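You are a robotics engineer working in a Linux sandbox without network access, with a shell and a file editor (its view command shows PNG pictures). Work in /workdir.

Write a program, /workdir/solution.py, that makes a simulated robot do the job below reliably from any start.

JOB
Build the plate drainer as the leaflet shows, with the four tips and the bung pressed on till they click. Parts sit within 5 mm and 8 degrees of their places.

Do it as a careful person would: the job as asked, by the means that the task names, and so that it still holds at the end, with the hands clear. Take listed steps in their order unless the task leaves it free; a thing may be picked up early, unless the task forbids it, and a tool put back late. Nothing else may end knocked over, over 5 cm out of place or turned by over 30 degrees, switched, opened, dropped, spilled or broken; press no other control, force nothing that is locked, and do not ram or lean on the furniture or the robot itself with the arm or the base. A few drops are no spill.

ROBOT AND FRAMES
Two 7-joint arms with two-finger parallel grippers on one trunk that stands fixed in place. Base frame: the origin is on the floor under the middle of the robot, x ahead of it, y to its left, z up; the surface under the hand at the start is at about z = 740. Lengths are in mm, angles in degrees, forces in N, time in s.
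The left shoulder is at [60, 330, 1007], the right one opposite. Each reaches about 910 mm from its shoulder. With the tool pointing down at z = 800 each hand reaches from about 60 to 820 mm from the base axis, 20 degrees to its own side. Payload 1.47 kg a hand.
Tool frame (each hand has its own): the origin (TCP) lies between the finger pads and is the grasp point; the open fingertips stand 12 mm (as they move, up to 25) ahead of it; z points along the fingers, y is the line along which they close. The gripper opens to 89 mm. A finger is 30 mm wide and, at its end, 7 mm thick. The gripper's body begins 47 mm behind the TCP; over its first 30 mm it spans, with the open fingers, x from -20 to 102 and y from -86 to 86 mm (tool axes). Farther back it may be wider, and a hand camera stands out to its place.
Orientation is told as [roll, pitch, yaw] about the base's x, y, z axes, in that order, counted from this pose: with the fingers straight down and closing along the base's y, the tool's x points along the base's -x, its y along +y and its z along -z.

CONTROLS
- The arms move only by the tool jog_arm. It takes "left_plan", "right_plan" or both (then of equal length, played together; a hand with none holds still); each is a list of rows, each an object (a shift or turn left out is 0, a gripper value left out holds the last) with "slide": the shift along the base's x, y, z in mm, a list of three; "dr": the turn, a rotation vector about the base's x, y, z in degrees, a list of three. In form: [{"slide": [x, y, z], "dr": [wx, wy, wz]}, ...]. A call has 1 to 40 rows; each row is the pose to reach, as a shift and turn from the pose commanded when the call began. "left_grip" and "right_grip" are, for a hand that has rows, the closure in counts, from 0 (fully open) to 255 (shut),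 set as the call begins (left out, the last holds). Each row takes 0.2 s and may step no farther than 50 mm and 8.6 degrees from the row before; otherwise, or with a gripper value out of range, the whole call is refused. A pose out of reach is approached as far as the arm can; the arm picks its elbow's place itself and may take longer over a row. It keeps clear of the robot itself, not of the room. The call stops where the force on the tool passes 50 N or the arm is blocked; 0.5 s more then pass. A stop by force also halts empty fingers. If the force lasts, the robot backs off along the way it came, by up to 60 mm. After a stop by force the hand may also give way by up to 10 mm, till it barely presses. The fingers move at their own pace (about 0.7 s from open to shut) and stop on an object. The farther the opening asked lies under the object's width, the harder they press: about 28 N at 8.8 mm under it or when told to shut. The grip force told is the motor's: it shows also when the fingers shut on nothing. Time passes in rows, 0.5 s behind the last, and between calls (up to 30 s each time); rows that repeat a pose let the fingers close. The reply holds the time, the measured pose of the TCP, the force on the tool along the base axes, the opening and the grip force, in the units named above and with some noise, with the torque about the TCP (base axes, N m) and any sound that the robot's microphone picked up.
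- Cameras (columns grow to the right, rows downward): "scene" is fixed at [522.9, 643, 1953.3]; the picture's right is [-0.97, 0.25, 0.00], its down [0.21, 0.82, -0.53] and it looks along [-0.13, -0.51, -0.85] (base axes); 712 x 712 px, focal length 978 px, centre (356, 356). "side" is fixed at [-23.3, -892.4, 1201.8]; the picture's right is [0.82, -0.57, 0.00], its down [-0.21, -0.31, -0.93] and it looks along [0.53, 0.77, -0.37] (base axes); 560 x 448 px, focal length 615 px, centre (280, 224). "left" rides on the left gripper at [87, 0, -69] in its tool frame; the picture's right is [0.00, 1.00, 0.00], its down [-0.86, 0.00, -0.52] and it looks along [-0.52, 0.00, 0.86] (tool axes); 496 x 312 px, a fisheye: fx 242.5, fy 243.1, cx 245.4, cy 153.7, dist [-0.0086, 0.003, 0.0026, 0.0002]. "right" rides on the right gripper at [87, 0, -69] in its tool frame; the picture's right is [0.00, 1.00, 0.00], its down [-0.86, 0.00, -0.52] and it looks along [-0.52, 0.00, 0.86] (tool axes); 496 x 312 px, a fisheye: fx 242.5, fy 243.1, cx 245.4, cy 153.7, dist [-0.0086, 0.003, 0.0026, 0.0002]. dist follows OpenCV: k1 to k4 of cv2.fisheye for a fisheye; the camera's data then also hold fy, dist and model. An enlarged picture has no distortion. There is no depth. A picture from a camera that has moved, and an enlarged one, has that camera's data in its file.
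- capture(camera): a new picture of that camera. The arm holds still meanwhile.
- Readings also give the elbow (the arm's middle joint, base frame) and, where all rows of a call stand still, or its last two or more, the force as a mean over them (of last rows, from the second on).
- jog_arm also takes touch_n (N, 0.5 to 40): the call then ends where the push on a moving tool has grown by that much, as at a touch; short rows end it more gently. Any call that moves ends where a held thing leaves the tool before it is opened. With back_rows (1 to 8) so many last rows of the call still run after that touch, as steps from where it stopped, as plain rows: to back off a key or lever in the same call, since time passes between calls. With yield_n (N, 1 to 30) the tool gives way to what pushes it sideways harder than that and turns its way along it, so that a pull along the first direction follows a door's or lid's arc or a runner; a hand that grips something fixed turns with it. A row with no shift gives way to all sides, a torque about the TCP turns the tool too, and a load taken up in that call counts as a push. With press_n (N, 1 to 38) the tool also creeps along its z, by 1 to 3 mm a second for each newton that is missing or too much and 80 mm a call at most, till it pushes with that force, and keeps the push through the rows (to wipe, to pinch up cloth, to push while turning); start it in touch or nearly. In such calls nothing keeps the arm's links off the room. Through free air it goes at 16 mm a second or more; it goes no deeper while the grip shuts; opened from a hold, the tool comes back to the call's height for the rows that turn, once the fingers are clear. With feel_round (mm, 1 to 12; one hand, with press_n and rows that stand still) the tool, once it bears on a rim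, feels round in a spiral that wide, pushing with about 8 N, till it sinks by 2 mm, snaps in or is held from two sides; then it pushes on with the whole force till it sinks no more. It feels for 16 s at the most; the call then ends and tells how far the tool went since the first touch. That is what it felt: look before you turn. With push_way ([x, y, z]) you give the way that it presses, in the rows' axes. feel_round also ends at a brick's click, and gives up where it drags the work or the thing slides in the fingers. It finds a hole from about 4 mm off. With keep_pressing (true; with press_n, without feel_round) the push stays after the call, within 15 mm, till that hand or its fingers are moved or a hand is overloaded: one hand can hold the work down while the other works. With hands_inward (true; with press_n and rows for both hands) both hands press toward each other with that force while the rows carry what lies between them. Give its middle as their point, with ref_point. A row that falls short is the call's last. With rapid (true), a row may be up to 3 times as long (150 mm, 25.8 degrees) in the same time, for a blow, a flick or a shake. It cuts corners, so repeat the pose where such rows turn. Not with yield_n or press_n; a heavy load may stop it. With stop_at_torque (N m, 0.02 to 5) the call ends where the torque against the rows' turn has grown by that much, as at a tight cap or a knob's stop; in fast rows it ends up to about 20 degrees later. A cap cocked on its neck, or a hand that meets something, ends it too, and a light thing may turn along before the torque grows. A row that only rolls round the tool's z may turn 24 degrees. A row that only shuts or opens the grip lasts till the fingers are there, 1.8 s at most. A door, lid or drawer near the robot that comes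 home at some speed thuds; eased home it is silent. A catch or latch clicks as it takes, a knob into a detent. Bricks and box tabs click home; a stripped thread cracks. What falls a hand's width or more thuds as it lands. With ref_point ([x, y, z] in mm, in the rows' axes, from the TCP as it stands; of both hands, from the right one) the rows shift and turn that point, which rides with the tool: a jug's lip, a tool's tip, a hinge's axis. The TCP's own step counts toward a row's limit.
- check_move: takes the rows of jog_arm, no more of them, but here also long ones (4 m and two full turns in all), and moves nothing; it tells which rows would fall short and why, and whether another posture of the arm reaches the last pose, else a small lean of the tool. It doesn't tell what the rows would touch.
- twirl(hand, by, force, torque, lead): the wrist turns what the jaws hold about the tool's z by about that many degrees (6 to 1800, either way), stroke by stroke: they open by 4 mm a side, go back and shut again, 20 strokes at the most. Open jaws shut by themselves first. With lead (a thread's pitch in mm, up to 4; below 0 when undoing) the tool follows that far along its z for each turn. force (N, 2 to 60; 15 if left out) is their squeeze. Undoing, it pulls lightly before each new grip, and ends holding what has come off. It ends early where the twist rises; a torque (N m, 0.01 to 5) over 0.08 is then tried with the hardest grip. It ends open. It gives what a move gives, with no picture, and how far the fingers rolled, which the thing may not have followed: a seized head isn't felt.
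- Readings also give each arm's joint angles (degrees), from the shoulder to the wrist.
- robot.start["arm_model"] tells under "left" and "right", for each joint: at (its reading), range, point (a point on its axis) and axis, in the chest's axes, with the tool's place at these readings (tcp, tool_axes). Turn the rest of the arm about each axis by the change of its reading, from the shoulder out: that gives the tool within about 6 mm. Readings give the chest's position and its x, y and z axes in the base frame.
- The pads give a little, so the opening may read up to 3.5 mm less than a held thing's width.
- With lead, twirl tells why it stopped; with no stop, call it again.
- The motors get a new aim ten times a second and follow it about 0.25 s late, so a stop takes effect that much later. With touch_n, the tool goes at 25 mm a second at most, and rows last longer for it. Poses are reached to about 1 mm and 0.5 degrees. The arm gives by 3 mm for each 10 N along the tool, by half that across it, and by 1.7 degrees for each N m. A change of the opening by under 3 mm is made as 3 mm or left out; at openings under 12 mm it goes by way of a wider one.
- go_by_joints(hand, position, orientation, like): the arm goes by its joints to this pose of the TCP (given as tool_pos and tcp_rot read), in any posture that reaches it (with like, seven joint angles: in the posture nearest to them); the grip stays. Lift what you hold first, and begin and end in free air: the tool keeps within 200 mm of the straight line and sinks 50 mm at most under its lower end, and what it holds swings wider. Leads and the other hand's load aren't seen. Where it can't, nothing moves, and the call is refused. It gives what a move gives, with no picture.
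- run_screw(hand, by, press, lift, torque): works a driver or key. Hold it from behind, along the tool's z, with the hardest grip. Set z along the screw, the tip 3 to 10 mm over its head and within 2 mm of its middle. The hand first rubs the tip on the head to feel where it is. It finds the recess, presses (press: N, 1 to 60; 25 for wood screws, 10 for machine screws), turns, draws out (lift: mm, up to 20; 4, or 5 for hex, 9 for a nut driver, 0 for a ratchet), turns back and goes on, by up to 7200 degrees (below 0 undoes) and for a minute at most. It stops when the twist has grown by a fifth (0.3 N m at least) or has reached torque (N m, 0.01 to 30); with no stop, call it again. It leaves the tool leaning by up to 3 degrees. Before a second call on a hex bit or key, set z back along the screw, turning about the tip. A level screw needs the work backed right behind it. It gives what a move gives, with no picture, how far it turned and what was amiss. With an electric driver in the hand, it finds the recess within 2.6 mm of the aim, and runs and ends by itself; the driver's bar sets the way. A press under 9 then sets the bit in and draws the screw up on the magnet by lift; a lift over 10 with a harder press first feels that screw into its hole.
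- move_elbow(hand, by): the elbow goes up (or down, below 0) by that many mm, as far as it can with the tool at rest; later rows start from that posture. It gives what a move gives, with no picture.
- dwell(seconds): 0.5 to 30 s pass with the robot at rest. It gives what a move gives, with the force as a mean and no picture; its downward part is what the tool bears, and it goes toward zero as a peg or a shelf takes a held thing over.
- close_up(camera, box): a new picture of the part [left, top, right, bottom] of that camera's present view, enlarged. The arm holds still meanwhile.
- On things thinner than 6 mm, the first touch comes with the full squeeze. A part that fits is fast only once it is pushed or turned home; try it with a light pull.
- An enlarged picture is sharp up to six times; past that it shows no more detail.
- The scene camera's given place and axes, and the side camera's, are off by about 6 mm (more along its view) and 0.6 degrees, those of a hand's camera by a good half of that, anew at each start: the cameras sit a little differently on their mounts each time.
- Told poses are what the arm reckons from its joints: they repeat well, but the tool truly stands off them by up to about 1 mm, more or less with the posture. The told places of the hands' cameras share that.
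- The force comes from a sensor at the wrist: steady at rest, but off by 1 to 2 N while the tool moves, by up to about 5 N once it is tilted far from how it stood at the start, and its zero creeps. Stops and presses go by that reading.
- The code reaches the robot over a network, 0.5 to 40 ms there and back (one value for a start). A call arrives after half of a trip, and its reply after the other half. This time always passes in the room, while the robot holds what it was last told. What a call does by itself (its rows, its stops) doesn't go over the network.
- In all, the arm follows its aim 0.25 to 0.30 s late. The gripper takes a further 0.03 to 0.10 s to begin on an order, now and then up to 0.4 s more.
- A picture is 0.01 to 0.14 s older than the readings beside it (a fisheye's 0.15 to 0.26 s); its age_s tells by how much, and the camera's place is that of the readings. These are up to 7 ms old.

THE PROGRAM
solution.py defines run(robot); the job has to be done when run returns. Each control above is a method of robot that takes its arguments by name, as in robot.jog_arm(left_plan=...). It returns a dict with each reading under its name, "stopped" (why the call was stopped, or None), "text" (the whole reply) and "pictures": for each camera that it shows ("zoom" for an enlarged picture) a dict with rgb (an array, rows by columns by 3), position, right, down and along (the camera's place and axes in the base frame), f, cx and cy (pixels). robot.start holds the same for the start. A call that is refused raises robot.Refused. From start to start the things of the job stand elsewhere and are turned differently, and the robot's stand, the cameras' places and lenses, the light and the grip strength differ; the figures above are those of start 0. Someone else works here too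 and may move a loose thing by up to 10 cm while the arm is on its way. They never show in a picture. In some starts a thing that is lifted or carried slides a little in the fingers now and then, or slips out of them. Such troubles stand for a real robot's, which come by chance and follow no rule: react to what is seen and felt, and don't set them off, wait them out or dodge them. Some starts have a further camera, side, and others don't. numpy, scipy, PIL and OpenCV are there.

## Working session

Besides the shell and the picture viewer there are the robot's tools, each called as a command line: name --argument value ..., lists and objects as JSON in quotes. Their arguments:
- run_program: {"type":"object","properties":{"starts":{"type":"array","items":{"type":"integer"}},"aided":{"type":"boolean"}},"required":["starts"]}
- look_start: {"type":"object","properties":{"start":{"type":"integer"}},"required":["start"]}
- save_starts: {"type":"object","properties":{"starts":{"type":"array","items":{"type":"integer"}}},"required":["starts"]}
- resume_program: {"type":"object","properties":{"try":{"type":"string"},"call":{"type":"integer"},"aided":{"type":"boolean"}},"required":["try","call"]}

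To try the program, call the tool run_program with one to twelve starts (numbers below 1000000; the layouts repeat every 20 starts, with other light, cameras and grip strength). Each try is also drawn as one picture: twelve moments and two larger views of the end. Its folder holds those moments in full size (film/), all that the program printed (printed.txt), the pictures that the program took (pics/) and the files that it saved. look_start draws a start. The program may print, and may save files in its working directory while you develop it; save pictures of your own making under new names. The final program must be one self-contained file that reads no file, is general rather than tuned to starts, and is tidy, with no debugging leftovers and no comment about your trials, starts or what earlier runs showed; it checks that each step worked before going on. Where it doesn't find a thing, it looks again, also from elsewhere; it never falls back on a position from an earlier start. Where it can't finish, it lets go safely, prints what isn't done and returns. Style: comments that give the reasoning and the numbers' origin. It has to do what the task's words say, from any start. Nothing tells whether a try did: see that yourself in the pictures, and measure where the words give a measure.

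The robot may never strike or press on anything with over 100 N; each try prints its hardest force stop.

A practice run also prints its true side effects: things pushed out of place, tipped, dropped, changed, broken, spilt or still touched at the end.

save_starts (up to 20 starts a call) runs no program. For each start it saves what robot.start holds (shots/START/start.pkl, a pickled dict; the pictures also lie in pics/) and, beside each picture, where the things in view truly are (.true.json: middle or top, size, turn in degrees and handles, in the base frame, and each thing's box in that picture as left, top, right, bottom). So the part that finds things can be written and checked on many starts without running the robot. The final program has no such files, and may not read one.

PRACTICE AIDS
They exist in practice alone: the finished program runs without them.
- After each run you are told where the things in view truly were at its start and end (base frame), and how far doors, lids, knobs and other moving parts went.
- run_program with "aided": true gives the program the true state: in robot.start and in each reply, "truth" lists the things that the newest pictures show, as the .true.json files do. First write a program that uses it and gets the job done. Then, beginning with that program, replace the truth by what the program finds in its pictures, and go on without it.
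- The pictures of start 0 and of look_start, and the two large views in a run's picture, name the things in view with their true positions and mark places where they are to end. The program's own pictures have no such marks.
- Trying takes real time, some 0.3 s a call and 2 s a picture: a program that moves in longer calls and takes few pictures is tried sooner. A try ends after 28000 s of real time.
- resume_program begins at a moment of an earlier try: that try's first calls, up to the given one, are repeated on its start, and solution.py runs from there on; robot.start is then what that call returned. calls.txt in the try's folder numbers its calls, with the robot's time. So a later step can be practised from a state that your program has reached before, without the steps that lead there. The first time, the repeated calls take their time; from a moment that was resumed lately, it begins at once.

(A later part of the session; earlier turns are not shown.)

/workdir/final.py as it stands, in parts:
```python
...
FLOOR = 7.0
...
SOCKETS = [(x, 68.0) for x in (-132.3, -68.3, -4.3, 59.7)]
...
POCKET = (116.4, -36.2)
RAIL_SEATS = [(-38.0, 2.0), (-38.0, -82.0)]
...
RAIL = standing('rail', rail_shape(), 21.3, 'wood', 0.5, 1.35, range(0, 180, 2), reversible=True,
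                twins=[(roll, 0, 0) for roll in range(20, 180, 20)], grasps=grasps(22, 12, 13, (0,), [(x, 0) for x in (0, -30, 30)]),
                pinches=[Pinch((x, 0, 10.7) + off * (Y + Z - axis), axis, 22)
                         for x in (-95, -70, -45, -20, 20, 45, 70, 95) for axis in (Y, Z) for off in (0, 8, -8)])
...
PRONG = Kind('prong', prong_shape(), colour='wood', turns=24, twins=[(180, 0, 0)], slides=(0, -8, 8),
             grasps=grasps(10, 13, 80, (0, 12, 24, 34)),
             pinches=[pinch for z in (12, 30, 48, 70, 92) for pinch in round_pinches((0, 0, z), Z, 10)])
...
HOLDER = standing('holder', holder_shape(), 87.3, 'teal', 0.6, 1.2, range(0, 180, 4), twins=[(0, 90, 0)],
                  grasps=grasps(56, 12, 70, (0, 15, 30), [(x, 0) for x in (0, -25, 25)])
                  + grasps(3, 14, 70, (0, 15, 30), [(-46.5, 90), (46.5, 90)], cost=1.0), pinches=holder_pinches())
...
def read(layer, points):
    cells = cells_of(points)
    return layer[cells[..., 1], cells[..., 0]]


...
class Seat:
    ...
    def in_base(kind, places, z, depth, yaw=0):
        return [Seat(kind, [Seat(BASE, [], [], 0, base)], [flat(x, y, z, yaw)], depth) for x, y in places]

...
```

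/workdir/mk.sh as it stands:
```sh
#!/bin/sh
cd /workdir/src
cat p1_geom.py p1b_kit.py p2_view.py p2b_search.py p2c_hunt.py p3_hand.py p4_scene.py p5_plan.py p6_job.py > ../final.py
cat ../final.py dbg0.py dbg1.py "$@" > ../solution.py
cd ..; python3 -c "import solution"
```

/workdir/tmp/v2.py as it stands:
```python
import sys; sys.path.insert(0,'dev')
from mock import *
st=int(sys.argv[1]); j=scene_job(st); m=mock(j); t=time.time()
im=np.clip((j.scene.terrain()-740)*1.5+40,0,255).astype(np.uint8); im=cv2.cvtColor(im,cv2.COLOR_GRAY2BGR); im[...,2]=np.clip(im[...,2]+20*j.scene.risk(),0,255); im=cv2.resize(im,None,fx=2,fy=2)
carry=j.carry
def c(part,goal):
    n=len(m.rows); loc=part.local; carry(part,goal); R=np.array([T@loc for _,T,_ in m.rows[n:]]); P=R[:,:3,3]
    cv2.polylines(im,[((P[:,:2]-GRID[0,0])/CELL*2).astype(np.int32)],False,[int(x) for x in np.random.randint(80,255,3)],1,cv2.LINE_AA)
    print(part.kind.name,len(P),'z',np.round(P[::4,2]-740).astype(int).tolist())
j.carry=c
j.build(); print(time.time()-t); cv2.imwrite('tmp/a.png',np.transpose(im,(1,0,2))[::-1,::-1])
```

```bash
cd /workdir && ./mk.sh && cp final.py solution.py && wc -l solution.py && awk 'length>140{print FILENAME": "FNR": "length}' final.py && python3 -m pyflakes solution.py 2>&1 | head; grep -n "print(" solution.py; grep -n "open(\|pickle\|dbg" solution.py | head
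```

```text
2405 solution.py
final.py: 1231: 142
final.py: 1344: 141
python3.13: No module named pyflakes
2372:                print(f'Trying again: {trouble}.')
2400:        print('The plate drainer is built.')
2403:        print(f'Stopped: {reason}. Not put in:', ', '.join(f'{n} x {name}' for name, n in missing.items()) or 'any part')
```

```bash
cd /workdir && sed -n 1229,1233p final.py; echo ----; sed -n 1342,1346p final.py; grep -n "$(sed -n 1231p final.py | cut -c1-60 | sed 's/[][\.*^$]/\\&/g')" src/*.py | head -3;  grep -n "$(sed -n 1344p final.py | cut -c1-60| sed 's/[][\.*^$]/\\&/g')" src/*.py | head -3
```

```text
        return [Seat(kind, [Seat(BASE, [], [], 0, base)], [flat(x, y, z, yaw)], depth) for x, y in places]

    rails, prongs, holder = in_base(RAIL, RAIL_SEATS, FLOOR, 16), in_base(PRONG, SOCKETS, FLOOR, 22), in_base(HOLDER, [POCKET], FLOOR, 12, 90)
    return [rails,
            [Seat(HOOP, list(rails), [flat(x, -42, 0, 90), flat(x, 42, 0, 90)], 22) for x in RAIL_HOLES],
----
    bends = np.random.default_rng(0).normal(size=(2, 240, 1, 2)) * np.linspace(0, 220, 240)[:, None, None]
    poses = np.tile([hand.pose_of(row) for row in numbers], (240, 1, 1, 1))
    poses[..., :2, 3] = ends[0, :2] + share * (ends[1] - ends[0])[:2] + 3 * share * (1 - share) * ((1 - share) * bends[0] + share * bends[1])
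    poses[..., 2, 3] += 15 + lift_needed(widened(scene.terrain(part), 12), apply(poses, bulk_of(hand, part)))
    poses[..., 2, 3] = maximum_filter1d(poses[..., 2, 3], 5)  # the arm cuts corners
src/p4_scene.py:70:    rails, prongs, holder = in_base(RAIL, RAIL_SEATS, FLOOR, 16), in_base(PRONG, SOCKETS, FLOOR, 22), in_base(HOLDER, [POCKET], FLOOR, 12, 90)
src/p4_scene.py:183:    poses[..., :2, 3] = ends[0, :2] + share * (ends[1] - ends[0])[:2] + 3 * share * (1 - share) * ((1 - share) * bends[0] + share * bends[1])
```

```bash
cd /workdir && python3 - <<'E'
p='src/p4_scene.py'
s=open(p).read()
a="    rails, prongs, holder = in_base(RAIL, RAIL_SEATS, FLOOR, 16), in_base(PRONG, SOCKETS, FLOOR, 22), in_base(HOLDER, [POCKET], FLOOR, 12, 90)\n"
b="    rails, prongs = in_base(RAIL, RAIL_SEATS, FLOOR, 16), in_base(PRONG, SOCKETS, FLOOR, 22)\n    holder = in_base(HOLDER, [POCKET], FLOOR, 12, 90)\n"
assert s.count(a)==1; s=s.replace(a,b)
a="    poses[..., :2, 3] = ends[0, :2] + share * (ends[1] - ends[0])[:2] + 3 * share * (1 - share) * ((1 - share) * bends[0] + share * bends[1])\n"
b="    aside = 3 * share * (1 - share) * ((1 - share) * bends[0] + share * bends[1])\n    poses[..., :2, 3] = ends[0, :2] + share * (ends[1] - ends[0])[:2] + aside\n"
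assert s.count(a)==1; s=s.replace(a,b)
open(p,'w').write(s)
E
sed -n 172,200p src/p4_scene.py; ./mk.sh; cp final.py solution.py; timeout 500 python3 tmp/v2.py 1 2>&1 | tail -5; cmp final.py solution.py && echo same
```

```text
def low_way(scene, hand, part, goal):
    """Rows that carry a part to `goal` 15 mm above all that is on the way.

    Of many curves it takes the one that is short, low and clear of bad places, so that a part that
    slips out does not fall far and can be picked up again.
    """
    ends, share = hand.numbers([goal]), np.linspace(0, 1, 41)[:, None]
    numbers = ends[0] + ramp(share, 0.15, 0.85) * (ends[1] - ends[0])
    bends = np.random.default_rng(0).normal(size=(2, 240, 1, 2)) * np.linspace(0, 220, 240)[:, None, None]
    poses = np.tile([hand.pose_of(row) for row in numbers], (240, 1, 1, 1))
    aside = 3 * share * (1 - share) * ((1 - share) * bends[0] + share * bends[1])
    poses[..., :2, 3] = ends[0, :2] + share * (ends[1] - ends[0])[:2] + aside
    poses[..., 2, 3] += 15 + lift_needed(widened(scene.terrain(part), 12), apply(poses, bulk_of(hand, part)))
    poses[..., 2, 3] = maximum_filter1d(poses[..., 2, 3], 5)  # the arm cuts corners
    carried = apply(poses @ part.local, part.kind.shape.boxes[[0, -1]].reshape(-1, 3))
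    weight = 1 + (carried[..., 2].min(-1) - TABLE) / 50 + read(scene.risk(part), carried.mean(-2)) + np.minimum(hand.effort(poses), 200) / 4
    best = poses[(weight[:, 1:] * norm(np.diff(poses[..., :3, 3], axis=1), axis=2)).sum(1).argmin()]
    numbers[:, :3] = best[:, :3, 3]
    numbers[:3, 2], numbers[-3:, 2] = np.maximum(numbers[:3, 2], ends[0, 2]), np.maximum(numbers[-3:, 2], ends[1, 2])
    return (hand.rows_along(np.array([ends[0], numbers[0]]), 12) + [hand.pose_of(numbers[0])] + hand.rows_along(numbers, 22)
            + [hand.pose_of(numbers[-1])] + hand.rows_along(np.array([numbers[-1], ends[1]]), 18) + [goal])
tip 31 z [10, 39, 41, 70, 123, 144, 144, 137]
holder 25 z [8, 15, 15, 40, 44, 44, 35]
divider 21 z [15, 37, 40, 88, 109, 110]
divider 21 z [15, 37, 40, 91, 109, 110]
12.929767608642578
same
```

run_program --starts '[100,109,110,111,112,113,114,115,116,117,118,119]' --aided false

```text
start 100: the program ran to its end; ended at 812 s after 622 calls; force stops 0; side effects: none; picture: runs/039_start100/film.png
truly, at the start (base frame, mm): drip base middle [445.0, -97.0, 754.0], turned -85.0 degrees; hoop rail middle [281.0, 15.0, 751.0], turned -87.0 degrees; hoop rail middle [266.0, -236.0, 751.0], turned 107.0 degrees; plate hoop middle [333.0, 203.0, 798.0], turned -5.0 degrees; plate hoop middle [366.0, 201.0, 798.0], turned -5.0 degrees; plate hoop middle [400.0, 198.0, 798.0], turned -5.0 degrees; plate hoop middle [434.0, 195.0, 798.0], turned -5.0 degrees; plate hoop middle [468.0, 192.0, 798.0], turned -5.0 degrees; plate hoop middle [502.0, 190.0, 798.0], turned -5.0 degrees; glass prong middle [387.0, -320.0, 801.0], turned -88.0 degrees; glass prong middle [431.0, -319.0, 801.0], turned -88.0 degrees; glass prong middle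 [474.0, -317.0, 801.0], turned -88.0 degrees; glass prong middle [518.0, -316.0, 801.0], turned -88.0 degrees; cutlery holder middle [628.0, -349.0, 784.0], turned -64.0 degrees; cutlery divider middle [447.0, -400.0, 795.0], turned -93.0 degrees; cutlery divider middle [483.0, -402.0, 795.0], turned -93.0 degrees
truly, at the end (base frame, mm): drip base middle [445.0, -97.0, 754.0], turned -85.0 degrees; hoop rail middle [444.0, -59.0, 758.0], turned -85.0 degrees; hoop rail middle [360.0, -65.0, 758.0], turned 95.0 degrees; plate hoop middle [401.0, -45.0, 801.0], turned -86.0 degrees; plate hoop middle [398.0, -17.0, 801.0], turned -86.0 degrees; plate hoop middle [396.0, 13.0, 801.0], turned -86.0 degrees; plate hoop middle [403.0, -75.0, 801.0], turned 94.0 degrees; plate hoop middle [406.0, -107.0, 801.0], turned 95.0 degrees; plate hoop middle [408.0, -137.0, 801.0], turned 95.0 degrees; glass prong middle [518.0, -152.0, 804.0], turned -55.0 degrees; glass prong middle [513.0, -88.0, 804.0], turned -55.0 degrees; glass prong middle [508.0, -24.0, 804.0], turned -56.0 degrees; glass prong middle [503.0, 40.0, 804.0], turned -31.0 degrees; cutlery holder middle [419.0, -216.0, 791.0], turned -85.0 degrees; cutlery divider middle [403.0, -218.0, 802.0], turned 94.0 degrees; cutlery divider middle [433.0, -216.0, 802.0], turned 94.0 degrees
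Trying again: the right hand did not arrive (stopped in row 6 (right hand): the held thing left the tool; the commanded pose is now the measured one).
The plate drainer is built.

start 109: the program ran to its end; ended at 746 s after 579 calls; force stops 0; side effects: none; picture: runs/039_start109/film.png
truly, at the start (base frame, mm): drip base middle [482.0, -49.0, 754.0], turned -87.0 degrees; hoop rail middle [320.0, 128.0, 751.0], turned -91.0 degrees; hoop rail middle [327.0, -134.0, 751.0], turned -84.0 degrees; plate hoop middle [435.0, 239.0, 798.0], turned 6.0 degrees; plate hoop middle [468.0, 243.0, 798.0], turned 6.0 degrees; plate hoop middle [502.0, 247.0, 798.0], turned 6.0 degrees; plate hoop middle [536.0, 251.0, 798.0], turned 6.0 degrees; plate hoop middle [570.0, 254.0, 798.0], turned 6.0 degrees; plate hoop middle [603.0, 258.0, 798.0], turned 6.0 degrees; glass prong middle [470.0, -265.0, 801.0], turned -87.0 degrees; glass prong middle [514.0, -262.0, 801.0], turned -87.0 degrees; glass prong middle [558.0, -259.0, 801.0], turned -87.0 degrees; glass prong middle [602.0, -257.0, 801.0], turned -87.0 degrees; cutlery holder middle [739.0, -304.0, 784.0], turned -50.0 degrees; cutlery divider middle [433.0, -344.0, 795.0], turned -77.0 degrees; cutlery divider middle [468.0, -335.0, 795.0], turned -77.0 degrees
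truly, at the end (base frame, mm): drip base middle [482.0, -49.0, 754.0], turned -87.0 degrees; hoop rail middle [398.0, -16.0, 758.0], turned -87.0 degrees; hoop rail middle [482.0, -10.0, 758.0], turned -87.0 degrees; plate hoop middle [445.0, -88.0, 801.0], turned 94.0 degrees; plate hoop middle [443.0, -58.0, 801.0], turned 94.0 degrees; plate hoop middle [441.0, -28.0, 801.0], turned 94.0 degrees; plate hoop middle [439.0, 2.0, 801.0], turned 93.0 degrees; plate hoop middle [438.0, 32.0, 801.0], turned 94.0 degrees; plate hoop middle [436.0, 63.0, 801.0], turned 94.0 degrees; glass prong middle [554.0, -105.0, 804.0], turned -57.0 degrees; glass prong middle [550.0, -41.0, 804.0], turned -57.0 degrees; glass prong middle [546.0, 23.0, 804.0], turned -56.0 degrees; glass prong middle [543.0, 87.0, 804.0], turned -85.0 degrees; cutlery holder middle [452.0, -167.0, 791.0], turned -87.0 degrees; cutlery divider middle [467.0, -167.0, 802.0], turned 93.0 degrees; cutlery divider middle [437.0, -169.0, 802.0], turned 93.0 degrees
The plate drainer is built.

start 110: the program ran to its end; ended at 729 s after 574 calls; force stops 0; side effects: none; picture: runs/039_start110/film.png
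truly, at the start (base frame, mm): drip base middle [571.0, -8.0, 754.0], turned -91.0 degrees; hoop rail middle [373.0, 189.0, 751.0], turned 84.0 degrees; hoop rail middle [395.0, -162.0, 751.0], turned -96.0 degrees; plate hoop middle [465.0, 256.0, 798.0], turned 0.0 degrees; plate hoop middle [499.0, 256.0, 798.0], turned 0.0 degrees; plate hoop middle [533.0, 256.0, 798.0], turned 0.0 degrees; plate hoop middle [567.0, 256.0, 798.0], turned 0.0 degrees; plate hoop middle [601.0, 256.0, 798.0], turned 0.0 degrees; plate hoop middle [635.0, 255.0, 798.0], turned 0.0 degrees; glass prong middle [490.0, -206.0, 801.0], turned -94.0 degrees; glass prong middle [534.0, -210.0, 801.0], turned -94.0 degrees; glass prong middle [578.0, -213.0, 801.0], turned -94.0 degrees; glass prong middle [622.0, -217.0, 801.0], turned -94.0 degrees; cutlery holder middle [739.0, -280.0, 784.0], turned -92.0 degrees; cutlery divider middle [458.0, -297.0, 795.0], turned -99.0 degrees; cutlery divider middle [494.0, -302.0, 795.0], turned -99.0 degrees
truly, at the end (base frame, mm): drip base middle [571.0, -8.0, 754.0], turned -91.0 degrees; hoop rail middle [489.0, 31.0, 758.0], turned 89.0 degrees; hoop rail middle [573.0, 30.0, 758.0], turned -91.0 degrees; plate hoop middle [530.0, -46.0, 801.0], turned 89.0 degrees; plate hoop middle [531.0, -16.0, 801.0], turned 89.0 degrees; plate hoop middle [531.0, 17.0, 801.0], turned 89.0 degrees; plate hoop middle [532.0, 46.0, 801.0], turned 90.0 degrees; plate hoop middle [531.0, 74.0, 801.0], turned 89.0 degrees; plate hoop middle [532.0, 106.0, 801.0], turned 89.0 degrees; glass prong middle [640.0, 123.0, 804.0], turned -30.0 degrees; glass prong middle [639.0, -5.0, 804.0], turned -16.0 degrees; glass prong middle [638.0, -69.0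, 804.0], turned -76.0 degrees; glass prong middle [640.0, 59.0, 804.0], turned -45.0 degrees; cutlery holder middle [533.0, -123.0, 791.0], turned -90.0 degrees; cutlery divider middle [517.0, -123.0, 802.0], turned -90.0 degrees; cutlery divider middle [548.0, -123.0, 802.0], turned -90.0 degrees
The plate drainer is built.

start 111: the program ran to its end; ended at 748 s after 574 calls; force stops 0; side effects: none; picture: runs/039_start111/film.png
truly, at the start (base frame, mm): drip base middle [469.0, -84.0, 754.0], turned 85.0 degrees; hoop rail middle [308.0, 24.0, 751.0], turned 88.0 degrees; hoop rail middle [318.0, -232.0, 751.0], turned -88.0 degrees; plate hoop middle [438.0, 174.0, 798.0], turned -3.0 degrees; plate hoop middle [472.0, 172.0, 798.0], turned -3.0 degrees; plate hoop middle [506.0, 170.0, 798.0], turned -3.0 degrees; plate hoop middle [540.0, 168.0, 798.0], turned -3.0 degrees; plate hoop middle [574.0, 166.0, 798.0], turned -3.0 degrees; plate hoop middle [608.0, 165.0, 798.0], turned -3.0 degrees; glass prong middle [456.0, -300.0, 801.0], turned -89.0 degrees; glass prong middle [500.0, -299.0, 801.0], turned -89.0 degrees; glass prong middle [544.0, -298.0, 801.0], turned -89.0 degrees; glass prong middle [588.0, -297.0, 801.0], turned -89.0 degrees; cutlery holder middle [558.0, -421.0, 784.0], turned -168.0 degrees; cutlery divider middle [380.0, -405.0, 795.0], turned -94.0 degrees; cutlery divider middle [416.0, -407.0, 795.0], turned -94.0 degrees
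truly, at the end (base frame, mm): drip base middle [469.0, -84.0, 754.0], turned 85.0 degrees; hoop rail middle [547.0, -128.0, 758.0], turned 85.0 degrees; hoop rail middle [463.0, -121.0, 758.0], turned -95.0 degrees; plate hoop middle [499.0, -200.0, 801.0], turned -95.0 degrees; plate hoop middle [501.0, -170.0, 801.0], turned -95.0 degrees; plate hoop middle [504.0, -140.0, 801.0], turned 85.0 degrees; plate hoop middle [506.0, -112.0, 801.0], turned 85.0 degrees; plate hoop middle [509.0, -80.0, 801.0], turned 85.0 degrees; plate hoop middle [512.0, -50.0, 801.0], turned 85.0 degrees; glass prong middle [389.0, -209.0, 804.0], turned -50.0 degrees; glass prong middle [395.0, -145.0, 804.0], turned -65.0 degrees; glass prong middle [401.0, -82.0, 804.0], turned -50.0 degrees; glass prong middle [406.0, -18.0, 804.0], turned -50.0 degrees; cutlery holder middle [515.0, 29.0, 791.0], turned -95.0 degrees; cutlery divider middle [500.0, 30.0, 802.0], turned 85.0 degrees; cutlery divider middle [530.0, 28.0, 802.0], turned 85.0 degrees
The plate drainer is built.

start 112: the program ran to its end; ended at 752 s after 601 calls; force stops 0; side effects: none; picture: runs/039_start112/film.png
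truly, at the start (base frame, mm): drip base middle [593.0, -40.0, 754.0], turned -90.0 degrees; hoop rail middle [433.0, 83.0, 751.0], turned -96.0 degrees; hoop rail middle [412.0, -255.0, 751.0], turned -91.0 degrees; plate hoop middle [555.0, 289.0, 798.0], turned -10.0 degrees; plate hoop middle [588.0, 283.0, 798.0], turned -10.0 degrees; plate hoop middle [622.0, 277.0, 798.0], turned -10.0 degrees; plate hoop middle [655.0, 272.0, 798.0], turned -10.0 degrees; plate hoop middle [689.0, 266.0, 798.0], turned -10.0 degrees; plate hoop middle [722.0, 260.0, 798.0], turned -10.0 degrees; glass prong middle [512.0, -244.0, 801.0], turned -90.0 degrees; glass prong middle [556.0, -245.0, 801.0], turned -90.0 degrees; glass prong middle [600.0, -245.0, 801.0], turned -90.0 degrees; glass prong middle [644.0, -245.0, 801.0], turned -90.0 degrees; cutlery holder middle [673.0, -353.0, 784.0], turned 142.0 degrees; cutlery divider middle [545.0, -332.0, 795.0], turned -63.0 degrees; cutlery divider middle [577.0, -316.0, 795.0], turned -63.0 degrees
truly, at the end (base frame, mm): drip base middle [593.0, -40.0, 754.0], turned -90.0 degrees; hoop rail middle [595.0, -1.0, 758.0], turned -90.0 degrees; hoop rail middle [511.0, -1.0, 758.0], turned -90.0 degrees; plate hoop middle [553.0, -76.0, 801.0], turned -90.0 degrees; plate hoop middle [553.0, -46.0, 801.0], turned -90.0 degrees; plate hoop middle [553.0, -16.0, 801.0], turned -90.0 degrees; plate hoop middle [553.0, 14.0, 801.0], turned -90.0 degrees; plate hoop middle [554.0, 45.0, 801.0], turned -90.0 degrees; plate hoop middle [554.0, 74.0, 801.0], turned -90.0 degrees; glass prong middle [661.0, 93.0, 804.0], turned -89.0 degrees; glass prong middle [661.0, -36.0, 804.0], turned -15.0 degrees; glass prong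 middle [661.0, -100.0, 804.0], turned -90.0 degrees; glass prong middle [661.0, 28.0, 804.0], turned -45.0 degrees; cutlery holder middle [557.0, -157.0, 791.0], turned 90.0 degrees; cutlery divider middle [543.0, -157.0, 802.0], turned 90.0 degrees; cutlery divider middle [573.0, -157.0, 802.0], turned 90.0 degrees
Trying again: the left hand did not arrive (stopped in row 5 (left hand): the held thing left the tool; the commanded pose is now the measured one).
The plate drainer is built.

start 113: the program ran to its end; ended at 714 s after 575 calls; force stops 0; side effects: none; picture: runs/039_start113/film.png
truly, at the start (base frame, mm): drip base middle [558.0, 5.0, 754.0], turned -93.0 degrees; hoop rail middle [377.0, 149.0, 751.0], turned -95.0 degrees; hoop rail middle [362.0, -118.0, 751.0], turned -74.0 degrees; plate hoop middle [458.0, 280.0, 798.0], turned 0.0 degrees; plate hoop middle [492.0, 280.0, 798.0], turned 0.0 degrees; plate hoop middle [526.0, 280.0, 798.0], turned 0.0 degrees; plate hoop middle [560.0, 280.0, 798.0], turned 0.0 degrees; plate hoop middle [594.0, 280.0, 798.0], turned 0.0 degrees; plate hoop middle [628.0, 280.0, 798.0], turned 0.0 degrees; glass prong middle [479.0, -203.0, 801.0], turned -89.0 degrees; glass prong middle [523.0, -203.0, 801.0], turned -89.0 degrees; glass prong middle [567.0, -202.0, 801.0], turned -89.0 degrees; glass prong middle [611.0, -201.0, 801.0], turned -89.0 degrees; cutlery holder middle [756.0, -268.0, 784.0], turned 29.0 degrees; cutlery divider middle [576.0, -280.0, 795.0], turned -106.0 degrees; cutlery divider middle [611.0, -290.0, 795.0], turned -106.0 degrees
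truly, at the end (base frame, mm): drip base middle [558.0, 4.0, 754.0], turned -93.0 degrees; hoop rail middle [478.0, 46.0, 758.0], turned -93.0 degrees; hoop rail middle [562.0, 42.0, 758.0], turned -93.0 degrees; plate hoop middle [517.0, -30.0, 801.0], turned 87.0 degrees; plate hoop middle [518.0, -3.0, 801.0], turned 87.0 degrees; plate hoop middle [519.0, 27.0, 801.0], turned 87.0 degrees; plate hoop middle [521.0, 61.0, 801.0], turned 87.0 degrees; plate hoop middle [523.0, 87.0, 801.0], turned 87.0 degrees; plate hoop middle [524.0, 119.0, 801.0], turned 88.0 degrees; glass prong middle [633.0, 133.0, 804.0], turned -135.0 degrees; glass prong middle [630.0, 69.0, 804.0], turned -33.0 degrees; glass prong middle [626.0, 5.0, 804.0], turned -33.0 degrees; glass prong middle [623.0, -59.0, 804.0], turned -78.0 degrees; cutlery holder middle [516.0, -110.0, 791.0], turned 88.0 degrees; cutlery divider middle [501.0, -109.0, 802.0], turned -92.0 degrees; cutlery divider middle [532.0, -111.0, 802.0], turned -92.0 degrees
The plate drainer is built.

start 114: the program ran to its end; ended at 750 s after 593 calls; force stops 0; side effects: none; picture: runs/039_start114/film.png
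truly, at the start (base frame, mm): drip base middle [480.0, 122.0, 754.0], turned -93.0 degrees; hoop rail middle [305.0, 256.0, 751.0], turned -90.0 degrees; hoop rail middle [317.0, -67.0, 751.0], turned -93.0 degrees; plate hoop middle [370.0, 397.0, 798.0], turned -9.0 degrees; plate hoop middle [403.0, 392.0, 798.0], turned -9.0 degrees; plate hoop middle [437.0, 387.0, 798.0], turned -9.0 degrees; plate hoop middle [471.0, 382.0, 798.0], turned -9.0 degrees; plate hoop middle [504.0, 377.0, 798.0], turned -9.0 degrees; plate hoop middle [538.0, 372.0, 798.0], turned -9.0 degrees; glass prong middle [403.0, -91.0, 801.0], turned -94.0 degrees; glass prong middle [447.0, -94.0, 801.0], turned -94.0 degrees; glass prong middle [490.0, -97.0, 801.0], turned -94.0 degrees; glass prong middle [534.0, -101.0, 801.0], turned -94.0 degrees; cutlery holder middle [635.0, -191.0, 784.0], turned 155.0 degrees; cutlery divider middle [379.0, -177.0, 795.0], turned -94.0 degrees; cutlery divider middle [415.0, -180.0, 795.0], turned -94.0 degrees
truly, at the end (base frame, mm): drip base middle [480.0, 122.0, 754.0], turned -93.0 degrees; hoop rail middle [400.0, 164.0, 758.0], turned -93.0 degrees; hoop rail middle [484.0, 160.0, 758.0], turned -93.0 degrees; plate hoop middle [446.0, 237.0, 801.0], turned -93.0 degrees; plate hoop middle [444.0, 205.0, 801.0], turned -93.0 degrees; plate hoop middle [443.0, 178.0, 801.0], turned -93.0 degrees; plate hoop middle [442.0, 147.0, 801.0], turned -93.0 degrees; plate hoop middle [440.0, 117.0, 801.0], turned -93.0 degrees; plate hoop middle [438.0, 87.0, 801.0], turned -93.0 degrees; glass prong middle [554.0, 251.0, 804.0], turned -63.0 degrees; glass prong middle [551.0, 186.0, 804.0], turned -78.0 degrees; glass prong middle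 [548.0, 123.0, 804.0], turned -78.0 degrees; glass prong middle [545.0, 59.0, 804.0], turned -78.0 degrees; cutlery holder middle [439.0, 9.0, 791.0], turned 87.0 degrees; cutlery divider middle [454.0, 8.0, 802.0], turned -93.0 degrees; cutlery divider middle [424.0, 10.0, 802.0], turned -92.0 degrees
The plate drainer is built.

start 115: the program ran to its end; ended at 704 s after 563 calls; force stops 0; side effects: none; picture: runs/039_start115/film.png
truly, at the start (base frame, mm): drip base middle [432.0, 69.0, 754.0], turned -98.0 degrees; hoop rail middle [223.0, 95.0, 751.0], turned -90.0 degrees; hoop rail middle [269.0, -21.0, 751.0], turned -87.0 degrees; plate hoop middle [350.0, 321.0, 798.0], turned -1.0 degrees; plate hoop middle [384.0, 320.0, 798.0], turned -1.0 degrees; plate hoop middle [418.0, 319.0, 798.0], turned -1.0 degrees; plate hoop middle [452.0, 318.0, 798.0], turned -1.0 degrees; plate hoop middle [486.0, 318.0, 798.0], turned -1.0 degrees; plate hoop middle [520.0, 317.0, 798.0], turned -1.0 degrees; glass prong middle [376.0, -143.0, 801.0], turned -95.0 degrees; glass prong middle [420.0, -147.0, 801.0], turned -95.0 degrees; glass prong middle [463.0, -151.0, 801.0], turned -95.0 degrees; glass prong middle [507.0, -156.0, 801.0], turned -95.0 degrees; cutlery holder middle [532.0, -297.0, 784.0], turned -38.0 degrees; cutlery divider middle [303.0, -260.0, 795.0], turned -86.0 degrees; cutlery divider middle [339.0, -257.0, 795.0], turned -86.0 degrees
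truly, at the end (base frame, mm): drip base middle [432.0, 69.0, 754.0], turned -97.0 degrees; hoop rail middle [439.0, 107.0, 758.0], turned -97.0 degrees; hoop rail middle [356.0, 118.0, 758.0], turned -97.0 degrees; plate hoop middle [407.0, 187.0, 801.0], turned 83.0 degrees; plate hoop middle [403.0, 157.0, 801.0], turned 83.0 degrees; plate hoop middle [399.0, 127.0, 801.0], turned 83.0 degrees; plate hoop middle [396.0, 96.0, 801.0], turned 83.0 degrees; plate hoop middle [392.0, 68.0, 801.0], turned 83.0 degrees; plate hoop middle [388.0, 38.0, 801.0], turned 83.0 degrees; glass prong middle [516.0, 192.0, 804.0], turned -82.0 degrees; glass prong middle [508.0, 128.0, 804.0], turned -83.0 degrees; glass prong middle [500.0, 64.0, 804.0], turned -97.0 degrees; glass prong middle [491.0, 1.0, 804.0], turned -82.0 degrees; cutlery holder middle [381.0, -41.0, 791.0], turned -97.0 degrees; cutlery divider middle [396.0, -43.0, 802.0], turned -97.0 degrees; cutlery divider middle [367.0, -40.0, 802.0], turned -97.0 degrees
The plate drainer is built.

start 116: the program ran to its end; ended at 992 s after 854 calls; force stops 0; side effects: none; picture: runs/039_start116/film.png
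truly, at the start (base frame, mm): drip base middle [554.0, 2.0, 754.0], turned -92.0 degrees; hoop rail middle [391.0, 121.0, 751.0], turned -97.0 degrees; hoop rail middle [386.0, -140.0, 751.0], turned 97.0 degrees; plate hoop middle [458.0, 280.0, 798.0], turned 0.0 degrees; plate hoop middle [492.0, 280.0, 798.0], turned 0.0 degrees; plate hoop middle [526.0, 280.0, 798.0], turned 0.0 degrees; plate hoop middle [560.0, 280.0, 798.0], turned 0.0 degrees; plate hoop middle [594.0, 280.0, 798.0], turned 0.0 degrees; plate hoop middle [628.0, 280.0, 798.0], turned 0.0 degrees; glass prong middle [533.0, -217.0, 801.0], turned -90.0 degrees; glass prong middle [577.0, -218.0, 801.0], turned -90.0 degrees; glass prong middle [621.0, -218.0, 801.0], turned -90.0 degrees; glass prong middle [665.0, -218.0, 801.0], turned -90.0 degrees; cutlery holder middle [792.0, -261.0, 784.0], turned 73.0 degrees; cutlery divider middle [520.0, -298.0, 795.0], turned -101.0 degrees; cutlery divider middle [555.0, -305.0, 795.0], turned -101.0 degrees
truly, at the end (base frame, mm): drip base middle [555.0, 2.0, 754.0], turned -92.0 degrees; hoop rail middle [558.0, 40.0, 758.0], turned -92.0 degrees; hoop rail middle [474.0, 44.0, 758.0], turned 88.0 degrees; plate hoop middle [513.0, -33.0, 801.0], turned 88.0 degrees; plate hoop middle [515.0, -3.0, 801.0], turned 88.0 degrees; plate hoop middle [516.0, 27.0, 801.0], turned 88.0 degrees; plate hoop middle [517.0, 57.0, 801.0], turned 88.0 degrees; plate hoop middle [518.0, 87.0, 801.0], turned 88.0 degrees; plate hoop middle [519.0, 117.0, 801.0], turned 88.0 degrees; glass prong middle [628.0, 131.0, 804.0], turned -108.0 degrees; glass prong middle [622.0, 4.0, 804.0], turned -32.0 degrees; glass prong middle [620.0, -61.0, 804.0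], turned -77.0 degrees; glass prong middle [625.0, 67.0, 804.0], turned -32.0 degrees; cutlery holder middle [513.0, -113.0, 791.0], turned 88.0 degrees; cutlery divider middle [498.0, -113.0, 802.0], turned -92.0 degrees; cutlery divider middle [528.0, -115.0, 802.0], turned -92.0 degrees
Trying again: a holder was not found.
Trying again: a holder was not found.
Trying again: a holder was not found.
Trying again: a holder was not found.
Trying again: a holder was not found.
Trying again: a holder was not found.
The plate drainer is built.

start 117: the program ran to its end; ended at 748 s after 590 calls; force stops 0; side effects: none; picture: runs/039_start117/film.png
truly, at the start (base frame, mm): drip base middle [557.0, -82.0, 754.0], turned -96.0 degrees; hoop rail middle [386.0, 85.0, 751.0], turned -99.0 degrees; hoop rail middle [341.0, -250.0, 751.0], turned -96.0 degrees; plate hoop middle [458.0, 196.0, 798.0], turned -4.0 degrees; plate hoop middle [492.0, 193.0, 798.0], turned -4.0 degrees; plate hoop middle [526.0, 191.0, 798.0], turned -4.0 degrees; plate hoop middle [560.0, 188.0, 798.0], turned -4.0 degrees; plate hoop middle [593.0, 186.0, 798.0], turned -4.0 degrees; plate hoop middle [627.0, 183.0, 798.0], turned -4.0 degrees; glass prong middle [563.0, -303.0, 801.0], turned -85.0 degrees; glass prong middle [607.0, -299.0, 801.0], turned -85.0 degrees; glass prong middle [651.0, -295.0, 801.0], turned -85.0 degrees; glass prong middle [695.0, -291.0, 801.0], turned -85.0 degrees; cutlery holder middle [634.0, -396.0, 784.0], turned 37.0 degrees; cutlery divider middle [431.0, -399.0, 795.0], turned -91.0 degrees; cutlery divider middle [467.0, -400.0, 795.0], turned -91.0 degrees
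truly, at the end (base frame, mm): drip base middle [557.0, -82.0, 754.0], turned -96.0 degrees; hoop rail middle [563.0, -44.0, 758.0], turned -96.0 degrees; hoop rail middle [480.0, -36.0, 758.0], turned -96.0 degrees; plate hoop middle [514.0, -117.0, 801.0], turned 84.0 degrees; plate hoop middle [517.0, -85.0, 801.0], turned 84.0 degrees; plate hoop middle [520.0, -55.0, 801.0], turned 84.0 degrees; plate hoop middle [523.0, -25.0, 801.0], turned 84.0 degrees; plate hoop middle [526.0, 3.0, 801.0], turned 84.0 degrees; plate hoop middle [529.0, 35.0, 801.0], turned 84.0 degrees; glass prong middle [619.0, -148.0, 804.0], turned -66.0 degrees; glass prong middle [626.0, -85.0, 804.0], turned -66.0 degrees; glass prong middle [632.0, -21.0, 804.0], turned -50.0 degrees; glass prong middle [638.0, 42.0, 804.0], turned -65.0 degrees; cutlery holder middle [509.0, -194.0, 791.0], turned 84.0 degrees; cutlery divider middle [523.0, -196.0, 802.0], turned 84.0 degrees; cutlery divider middle [494.0, -194.0, 802.0], turned 84.0 degrees
The plate drainer is built.

start 118: the program ran to its end; ended at 843 s after 673 calls; force stops 0; side effects: none; picture: runs/039_start118/film.png
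truly, at the start (base frame, mm): drip base middle [485.0, 49.0, 754.0], turned -90.0 degrees; hoop rail middle [314.0, 280.0, 751.0], turned -98.0 degrees; hoop rail middle [277.0, -57.0, 751.0], turned -85.0 degrees; plate hoop middle [404.0, 357.0, 798.0], turned 5.0 degrees; plate hoop middle [437.0, 360.0, 798.0], turned 5.0 degrees; plate hoop middle [471.0, 363.0, 798.0], turned 5.0 degrees; plate hoop middle [505.0, 366.0, 798.0], turned 5.0 degrees; plate hoop middle [539.0, 369.0, 798.0], turned 5.0 degrees; plate hoop middle [573.0, 373.0, 798.0], turned 5.0 degrees; glass prong middle [397.0, -155.0, 801.0], turned -90.0 degrees; glass prong middle [441.0, -155.0, 801.0], turned -90.0 degrees; glass prong middle [485.0, -155.0, 801.0], turned -90.0 degrees; glass prong middle [529.0, -155.0, 801.0], turned -90.0 degrees; cutlery holder middle [652.0, -204.0, 784.0], turned 123.0 degrees; cutlery divider middle [466.0, -247.0, 795.0], turned -80.0 degrees; cutlery divider middle [501.0, -240.0, 795.0], turned -80.0 degrees
truly, at the end (base frame, mm): drip base middle [485.0, 49.0, 754.0], turned -90.0 degrees; hoop rail middle [404.0, 88.0, 758.0], turned -90.0 degrees; hoop rail middle [488.0, 88.0, 758.0], turned -90.0 degrees; plate hoop middle [445.0, 103.0, 801.0], turned 90.0 degrees; plate hoop middle [446.0, 133.0, 801.0], turned 90.0 degrees; plate hoop middle [446.0, 163.0, 801.0], turned 90.0 degrees; plate hoop middle [446.0, 73.0, 801.0], turned 90.0 degrees; plate hoop middle [446.0, 42.0, 801.0], turned 90.0 degrees; plate hoop middle [445.0, 13.0, 801.0], turned 90.0 degrees; glass prong middle [553.0, 182.0, 804.0], turned -75.0 degrees; glass prong middle [553.0, 118.0, 804.0], turned -90.0 degrees; glass prong middle [553.0, -11.0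, 804.0], turned -89.0 degrees; glass prong middle [553.0, 53.0, 804.0], turned -59.0 degrees; cutlery holder middle [449.0, -67.0, 791.0], turned 90.0 degrees; cutlery divider middle [434.0, -67.0, 802.0], turned -90.0 degrees; cutlery divider middle [464.0, -67.0, 802.0], turned -90.0 degrees
Trying again: the left hand did not arrive (stopped in row 9 (left hand): the held thing left the tool; the commanded pose is now the measured one).
Trying again: the left hand did not arrive (stopped in row 5 (left hand): the held thing left the tool; the commanded pose is now the measured one).
Trying again: the right hand did not arrive (stopped in row 5 (right hand): the held thing left the tool; the commanded pose is now the measured one).
The plate drainer is built.

start 119: the program ran to its end; ended at 782 s after 632 calls; force stops 0; side effects: none; picture: runs/039_start119/film.png
truly, at the start (base frame, mm): drip base middle [502.0, -95.0, 754.0], turned -89.0 degrees; hoop rail middle [283.0, -26.0, 751.0], turned -88.0 degrees; hoop rail middle [314.0, -295.0, 751.0], turned 114.0 degrees; plate hoop middle [432.0, 193.0, 798.0], turned 2.0 degrees; plate hoop middle [466.0, 194.0, 798.0], turned 2.0 degrees; plate hoop middle [500.0, 195.0, 798.0], turned 2.0 degrees; plate hoop middle [534.0, 197.0, 798.0], turned 2.0 degrees; plate hoop middle [568.0, 198.0, 798.0], turned 2.0 degrees; plate hoop middle [602.0, 199.0, 798.0], turned 2.0 degrees; glass prong middle [438.0, -307.0, 801.0], turned -90.0 degrees; glass prong middle [482.0, -308.0, 801.0], turned -90.0 degrees; glass prong middle [526.0, -308.0, 801.0], turned -90.0 degrees; glass prong middle [570.0, -308.0, 801.0], turned -90.0 degrees; cutlery holder middle [545.0, -446.0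, 784.0], turned 68.0 degrees; cutlery divider middle [401.0, -401.0, 795.0], turned -89.0 degrees; cutlery divider middle [437.0, -400.0, 795.0], turned -89.0 degrees
truly, at the end (base frame, mm): drip base middle [502.0, -95.0, 754.0], turned -89.0 degrees; hoop rail middle [504.0, -57.0, 758.0], turned -89.0 degrees; hoop rail middle [420.0, -57.0, 758.0], turned 91.0 degrees; plate hoop middle [464.0, -132.0, 801.0], turned 91.0 degrees; plate hoop middle [463.0, -102.0, 801.0], turned 91.0 degrees; plate hoop middle [463.0, -74.0, 801.0], turned 91.0 degrees; plate hoop middle [462.0, -40.0, 801.0], turned 91.0 degrees; plate hoop middle [461.0, -12.0, 801.0], turned 91.0 degrees; plate hoop middle [461.0, 18.0, 801.0], turned 90.0 degrees; glass prong middle [571.0, -154.0, 804.0], turned -74.0 degrees; glass prong middle [570.0, -90.0, 804.0], turned -59.0 degrees; glass prong middle [570.0, -26.0, 804.0], turned -59.0 degrees; glass prong middle [568.0, 38.0, 804.0], turned -59.0 degrees; cutlery holder middle [469.0, -212.0, 791.0], turned 91.0 degrees; cutlery divider middle [484.0, -213.0, 802.0], turned 91.0 degrees; cutlery divider middle [454.0, -213.0, 802.0], turned 91.0 degrees
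Trying again: the left hand did not arrive (stopped in row 5 (left hand): the held thing left the tool; the commanded pose is now the measured one).
Trying again: the base had been moved.
The plate drainer is built.
```

```bash
cd /workdir && cmp final.py solution.py && echo same && ls runs/039_start109 runs/039_start109/film | head -40 && head -5 runs/039_start109/calls.txt | cut -c1-250; for d in runs/039_start1*; do echo "$d snaps: $(grep -ci 'snap\|click' $d/calls.txt) thuds: $(grep -ci thud $d/calls.txt) left: $(grep -ci 'left the tool' $d/calls.txt)"; done
```

```text
same
runs/039_start109:
calls.txt
film
film.png
pics
printed.txt
solution.py

runs/039_start109/film:
00_0s.png
01_24s.png
02_62s.png
03_89s.png
04_153s.png
05_193s.png
06_254s.png
07_314s.png
08_390s.png
09_485s.png
10_632s.png
11_746s.png
1 0.1 s check_move
2 4.9 s jog_arm
3 6.9 s jog_arm
4 8.3 s go_by_joints
5 8.3 s check_move
runs/039_start100 snaps: 0 thuds: 0 left: 0
runs/039_start109 snaps: 0 thuds: 0 left: 0
runs/039_start110 snaps: 0 thuds: 0 left: 0
runs/039_start111 snaps: 0 thuds: 0 left: 0
runs/039_start112 snaps: 0 thuds: 0 left: 0
runs/039_start113 snaps: 0 thuds: 0 left: 0
runs/039_start114 snaps: 0 thuds: 0 left: 0
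runs/039_start115 snaps: 0 thuds: 0 left: 0
runs/039_start116 snaps: 0 thuds: 0 left: 0
runs/039_start117 snaps: 0 thuds: 0 left: 0
runs/039_start118 snaps: 0 thuds: 0 left: 0
runs/039_start119 snaps: 0 thuds: 0 left: 0
```

View /workdir/runs/039_start116/film.png

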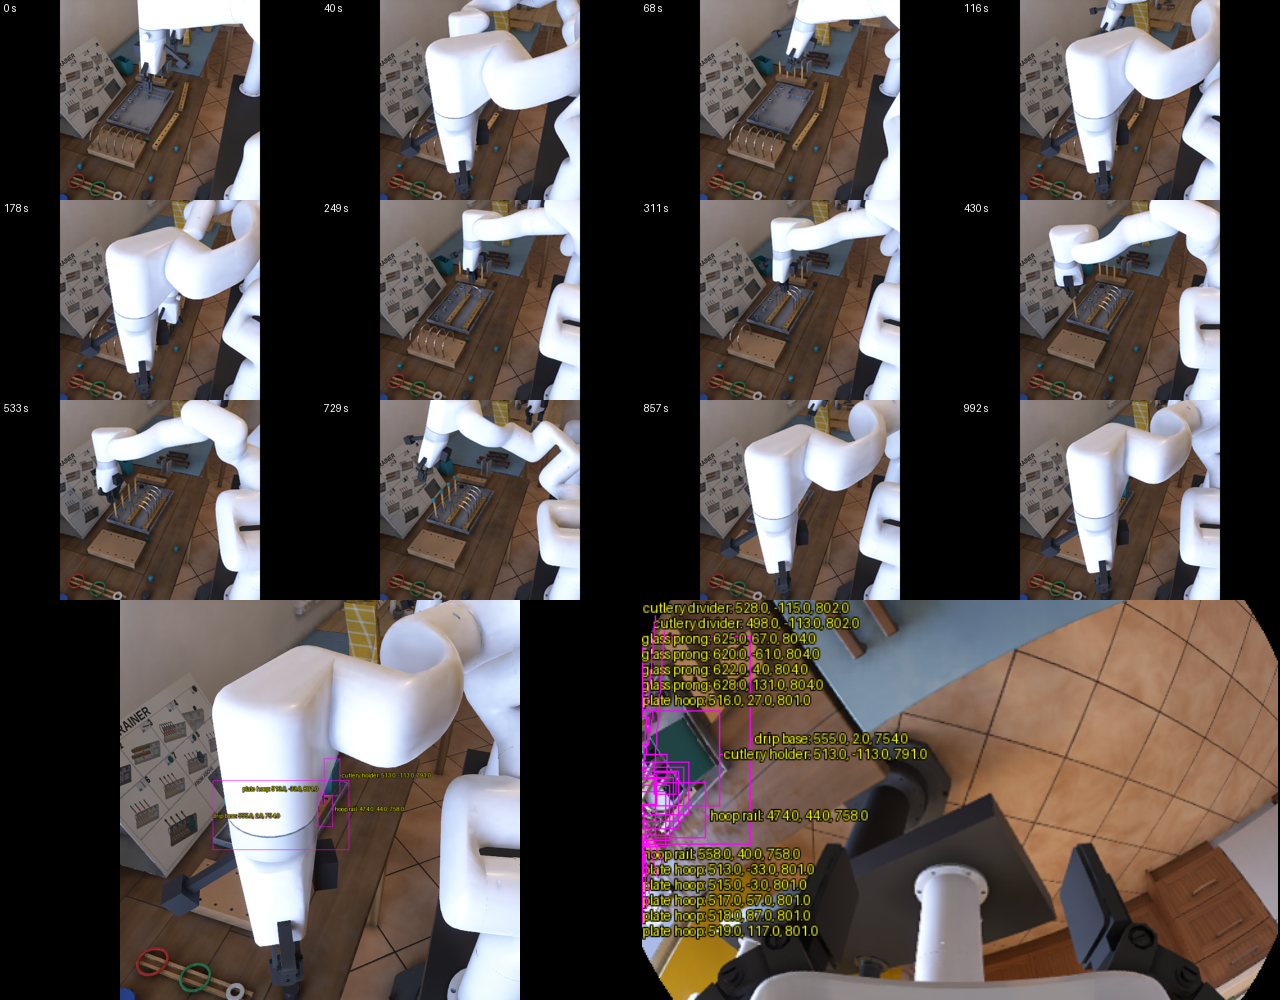

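```bash
cd /workdir && grep -n -i "click\|snap" solution.py; sed -n 2345,2406p solution.py; for d in runs/039_start1*; do echo "$d $(ls $d/pics/*.png 2>/dev/null | wc -l) $(ls $d/pics | tail -4 | tr '\n' ' ')"; done
```

```text
423:    press: float = 0.0  # the force that makes it click
2234:        """Returns whether the part clicked on and has not popped off again. Once it is half in, it is pressed on harder."""
2239:            if re.search(r'\b(snap|click)', heard) or height - hand.pose[2, 3] < 4:
2246:        return re.findall(r'\b(snap|click|pop)', heard)[-1:] in (['snap'], ['click'])
            self.pick(plan)
            if plan.taker:
                self.hand_over(plan)
            if plan.taker or plan.via is None:
                self.insert(plan.part, seat)
            else:
                self.set_down(plan.part, plan.via)

    def inspect(self):
        """Look round the whole drainer: a part that is no longer in its seat counts as lost."""
        views = self.circle(self.base.middle + (0, 0, 50), 4)
        if not self.measure_on_table(self.base, views, 0.35):
            return self.find_again(self.base)
        for seat in itertools.chain(*self.scene.steps):
            fit = Fit(seat.kind.shape, seat.part.pose, views, self.play_of(seat.part), seat.part.pose, self.around(seat.part))
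            if fit.seen > 12 and fit.support < 0.25:
                self.doubt(seat)

    def fill_seats(self):
        """In the leaflet's order. A part that drops takes two or three steps more, so 25 are ample for one seat."""
        steps = collections.Counter()
        while seats := self.scene.open_seats():
            steps[seats[0]] += 1
            try:
                self.advance(seats[0])
            except Trouble as trouble:
                steps[seats[0], str(trouble)] += 1
                if steps[seats[0], str(trouble)] > 6:
                    raise
                print(f'Trying again: {trouble}.')
            if steps[seats[0]] > 25:
                raise Hopeless(f'the {seats[0].kind.name} could not be put in')

    def build(self):
        self.fill_seats()
        self.inspect()
        self.fill_seats()

    def withdraw(self):
        """Set down what is still held, if need be right where it is, and take both hands away."""
        with contextlib.suppress(Trouble, Hopeless):
            while part := self.held():
                self.set_down(part)
        with contextlib.suppress(Trouble, Hopeless):
            while part := self.held():
                part.parent.move(raised(part.parent.aim, TABLE - 5 - part.points[:, 2].min()), step=10, touch_n=3)
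                self.let_go(part, 30)
        for hand in self.hands:
            with contextlib.suppress(Trouble, Hopeless):
                self.park(hand)


def run(robot):
    job = Job(robot)
    try:
        job.take_stock()
        job.build()
        print('The plate drainer is built.')
    except (Trouble, Hopeless) as reason:
        missing = collections.Counter(seat.kind.name for seat in job.scene.open_seats())
        print(f'Stopped: {reason}. Not put in:', ', '.join(f'{n} x {name}' for name, n in missing.items()) or 'any part')
    finally:
runs/039_start100 170 665_right.json 665_right.png 668_right.json 668_right.png 
runs/039_start109 153 619_right.json 619_right.png 622_right.json 622_right.png 
runs/039_start110 152 614_right.json 614_right.png 617_right.json 617_right.png 
runs/039_start111 151 615_right.json 615_right.png 618_right.json 618_right.png 
runs/039_start112 159 642_right.json 642_right.png 645_right.json 645_right.png 
runs/039_start113 153 615_right.json 615_right.png 618_right.json 618_right.png 
runs/039_start114 156 635_left.json 635_left.png 638_left.json 638_left.png 
runs/039_start115 151 604_left.json 604_left.png 607_left.json 607_left.png 
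runs/039_start116 225 900_right.json 900_right.png 903_right.json 903_right.png 
runs/039_start117 159 630_right.json 630_right.png 634_right.json 634_right.png 
runs/039_start118 180 716_right.json 716_right.png 719_right.json 719_right.png 
runs/039_start119 170 674_right.json 674_right.png 677_right.json 677_right.png 
```

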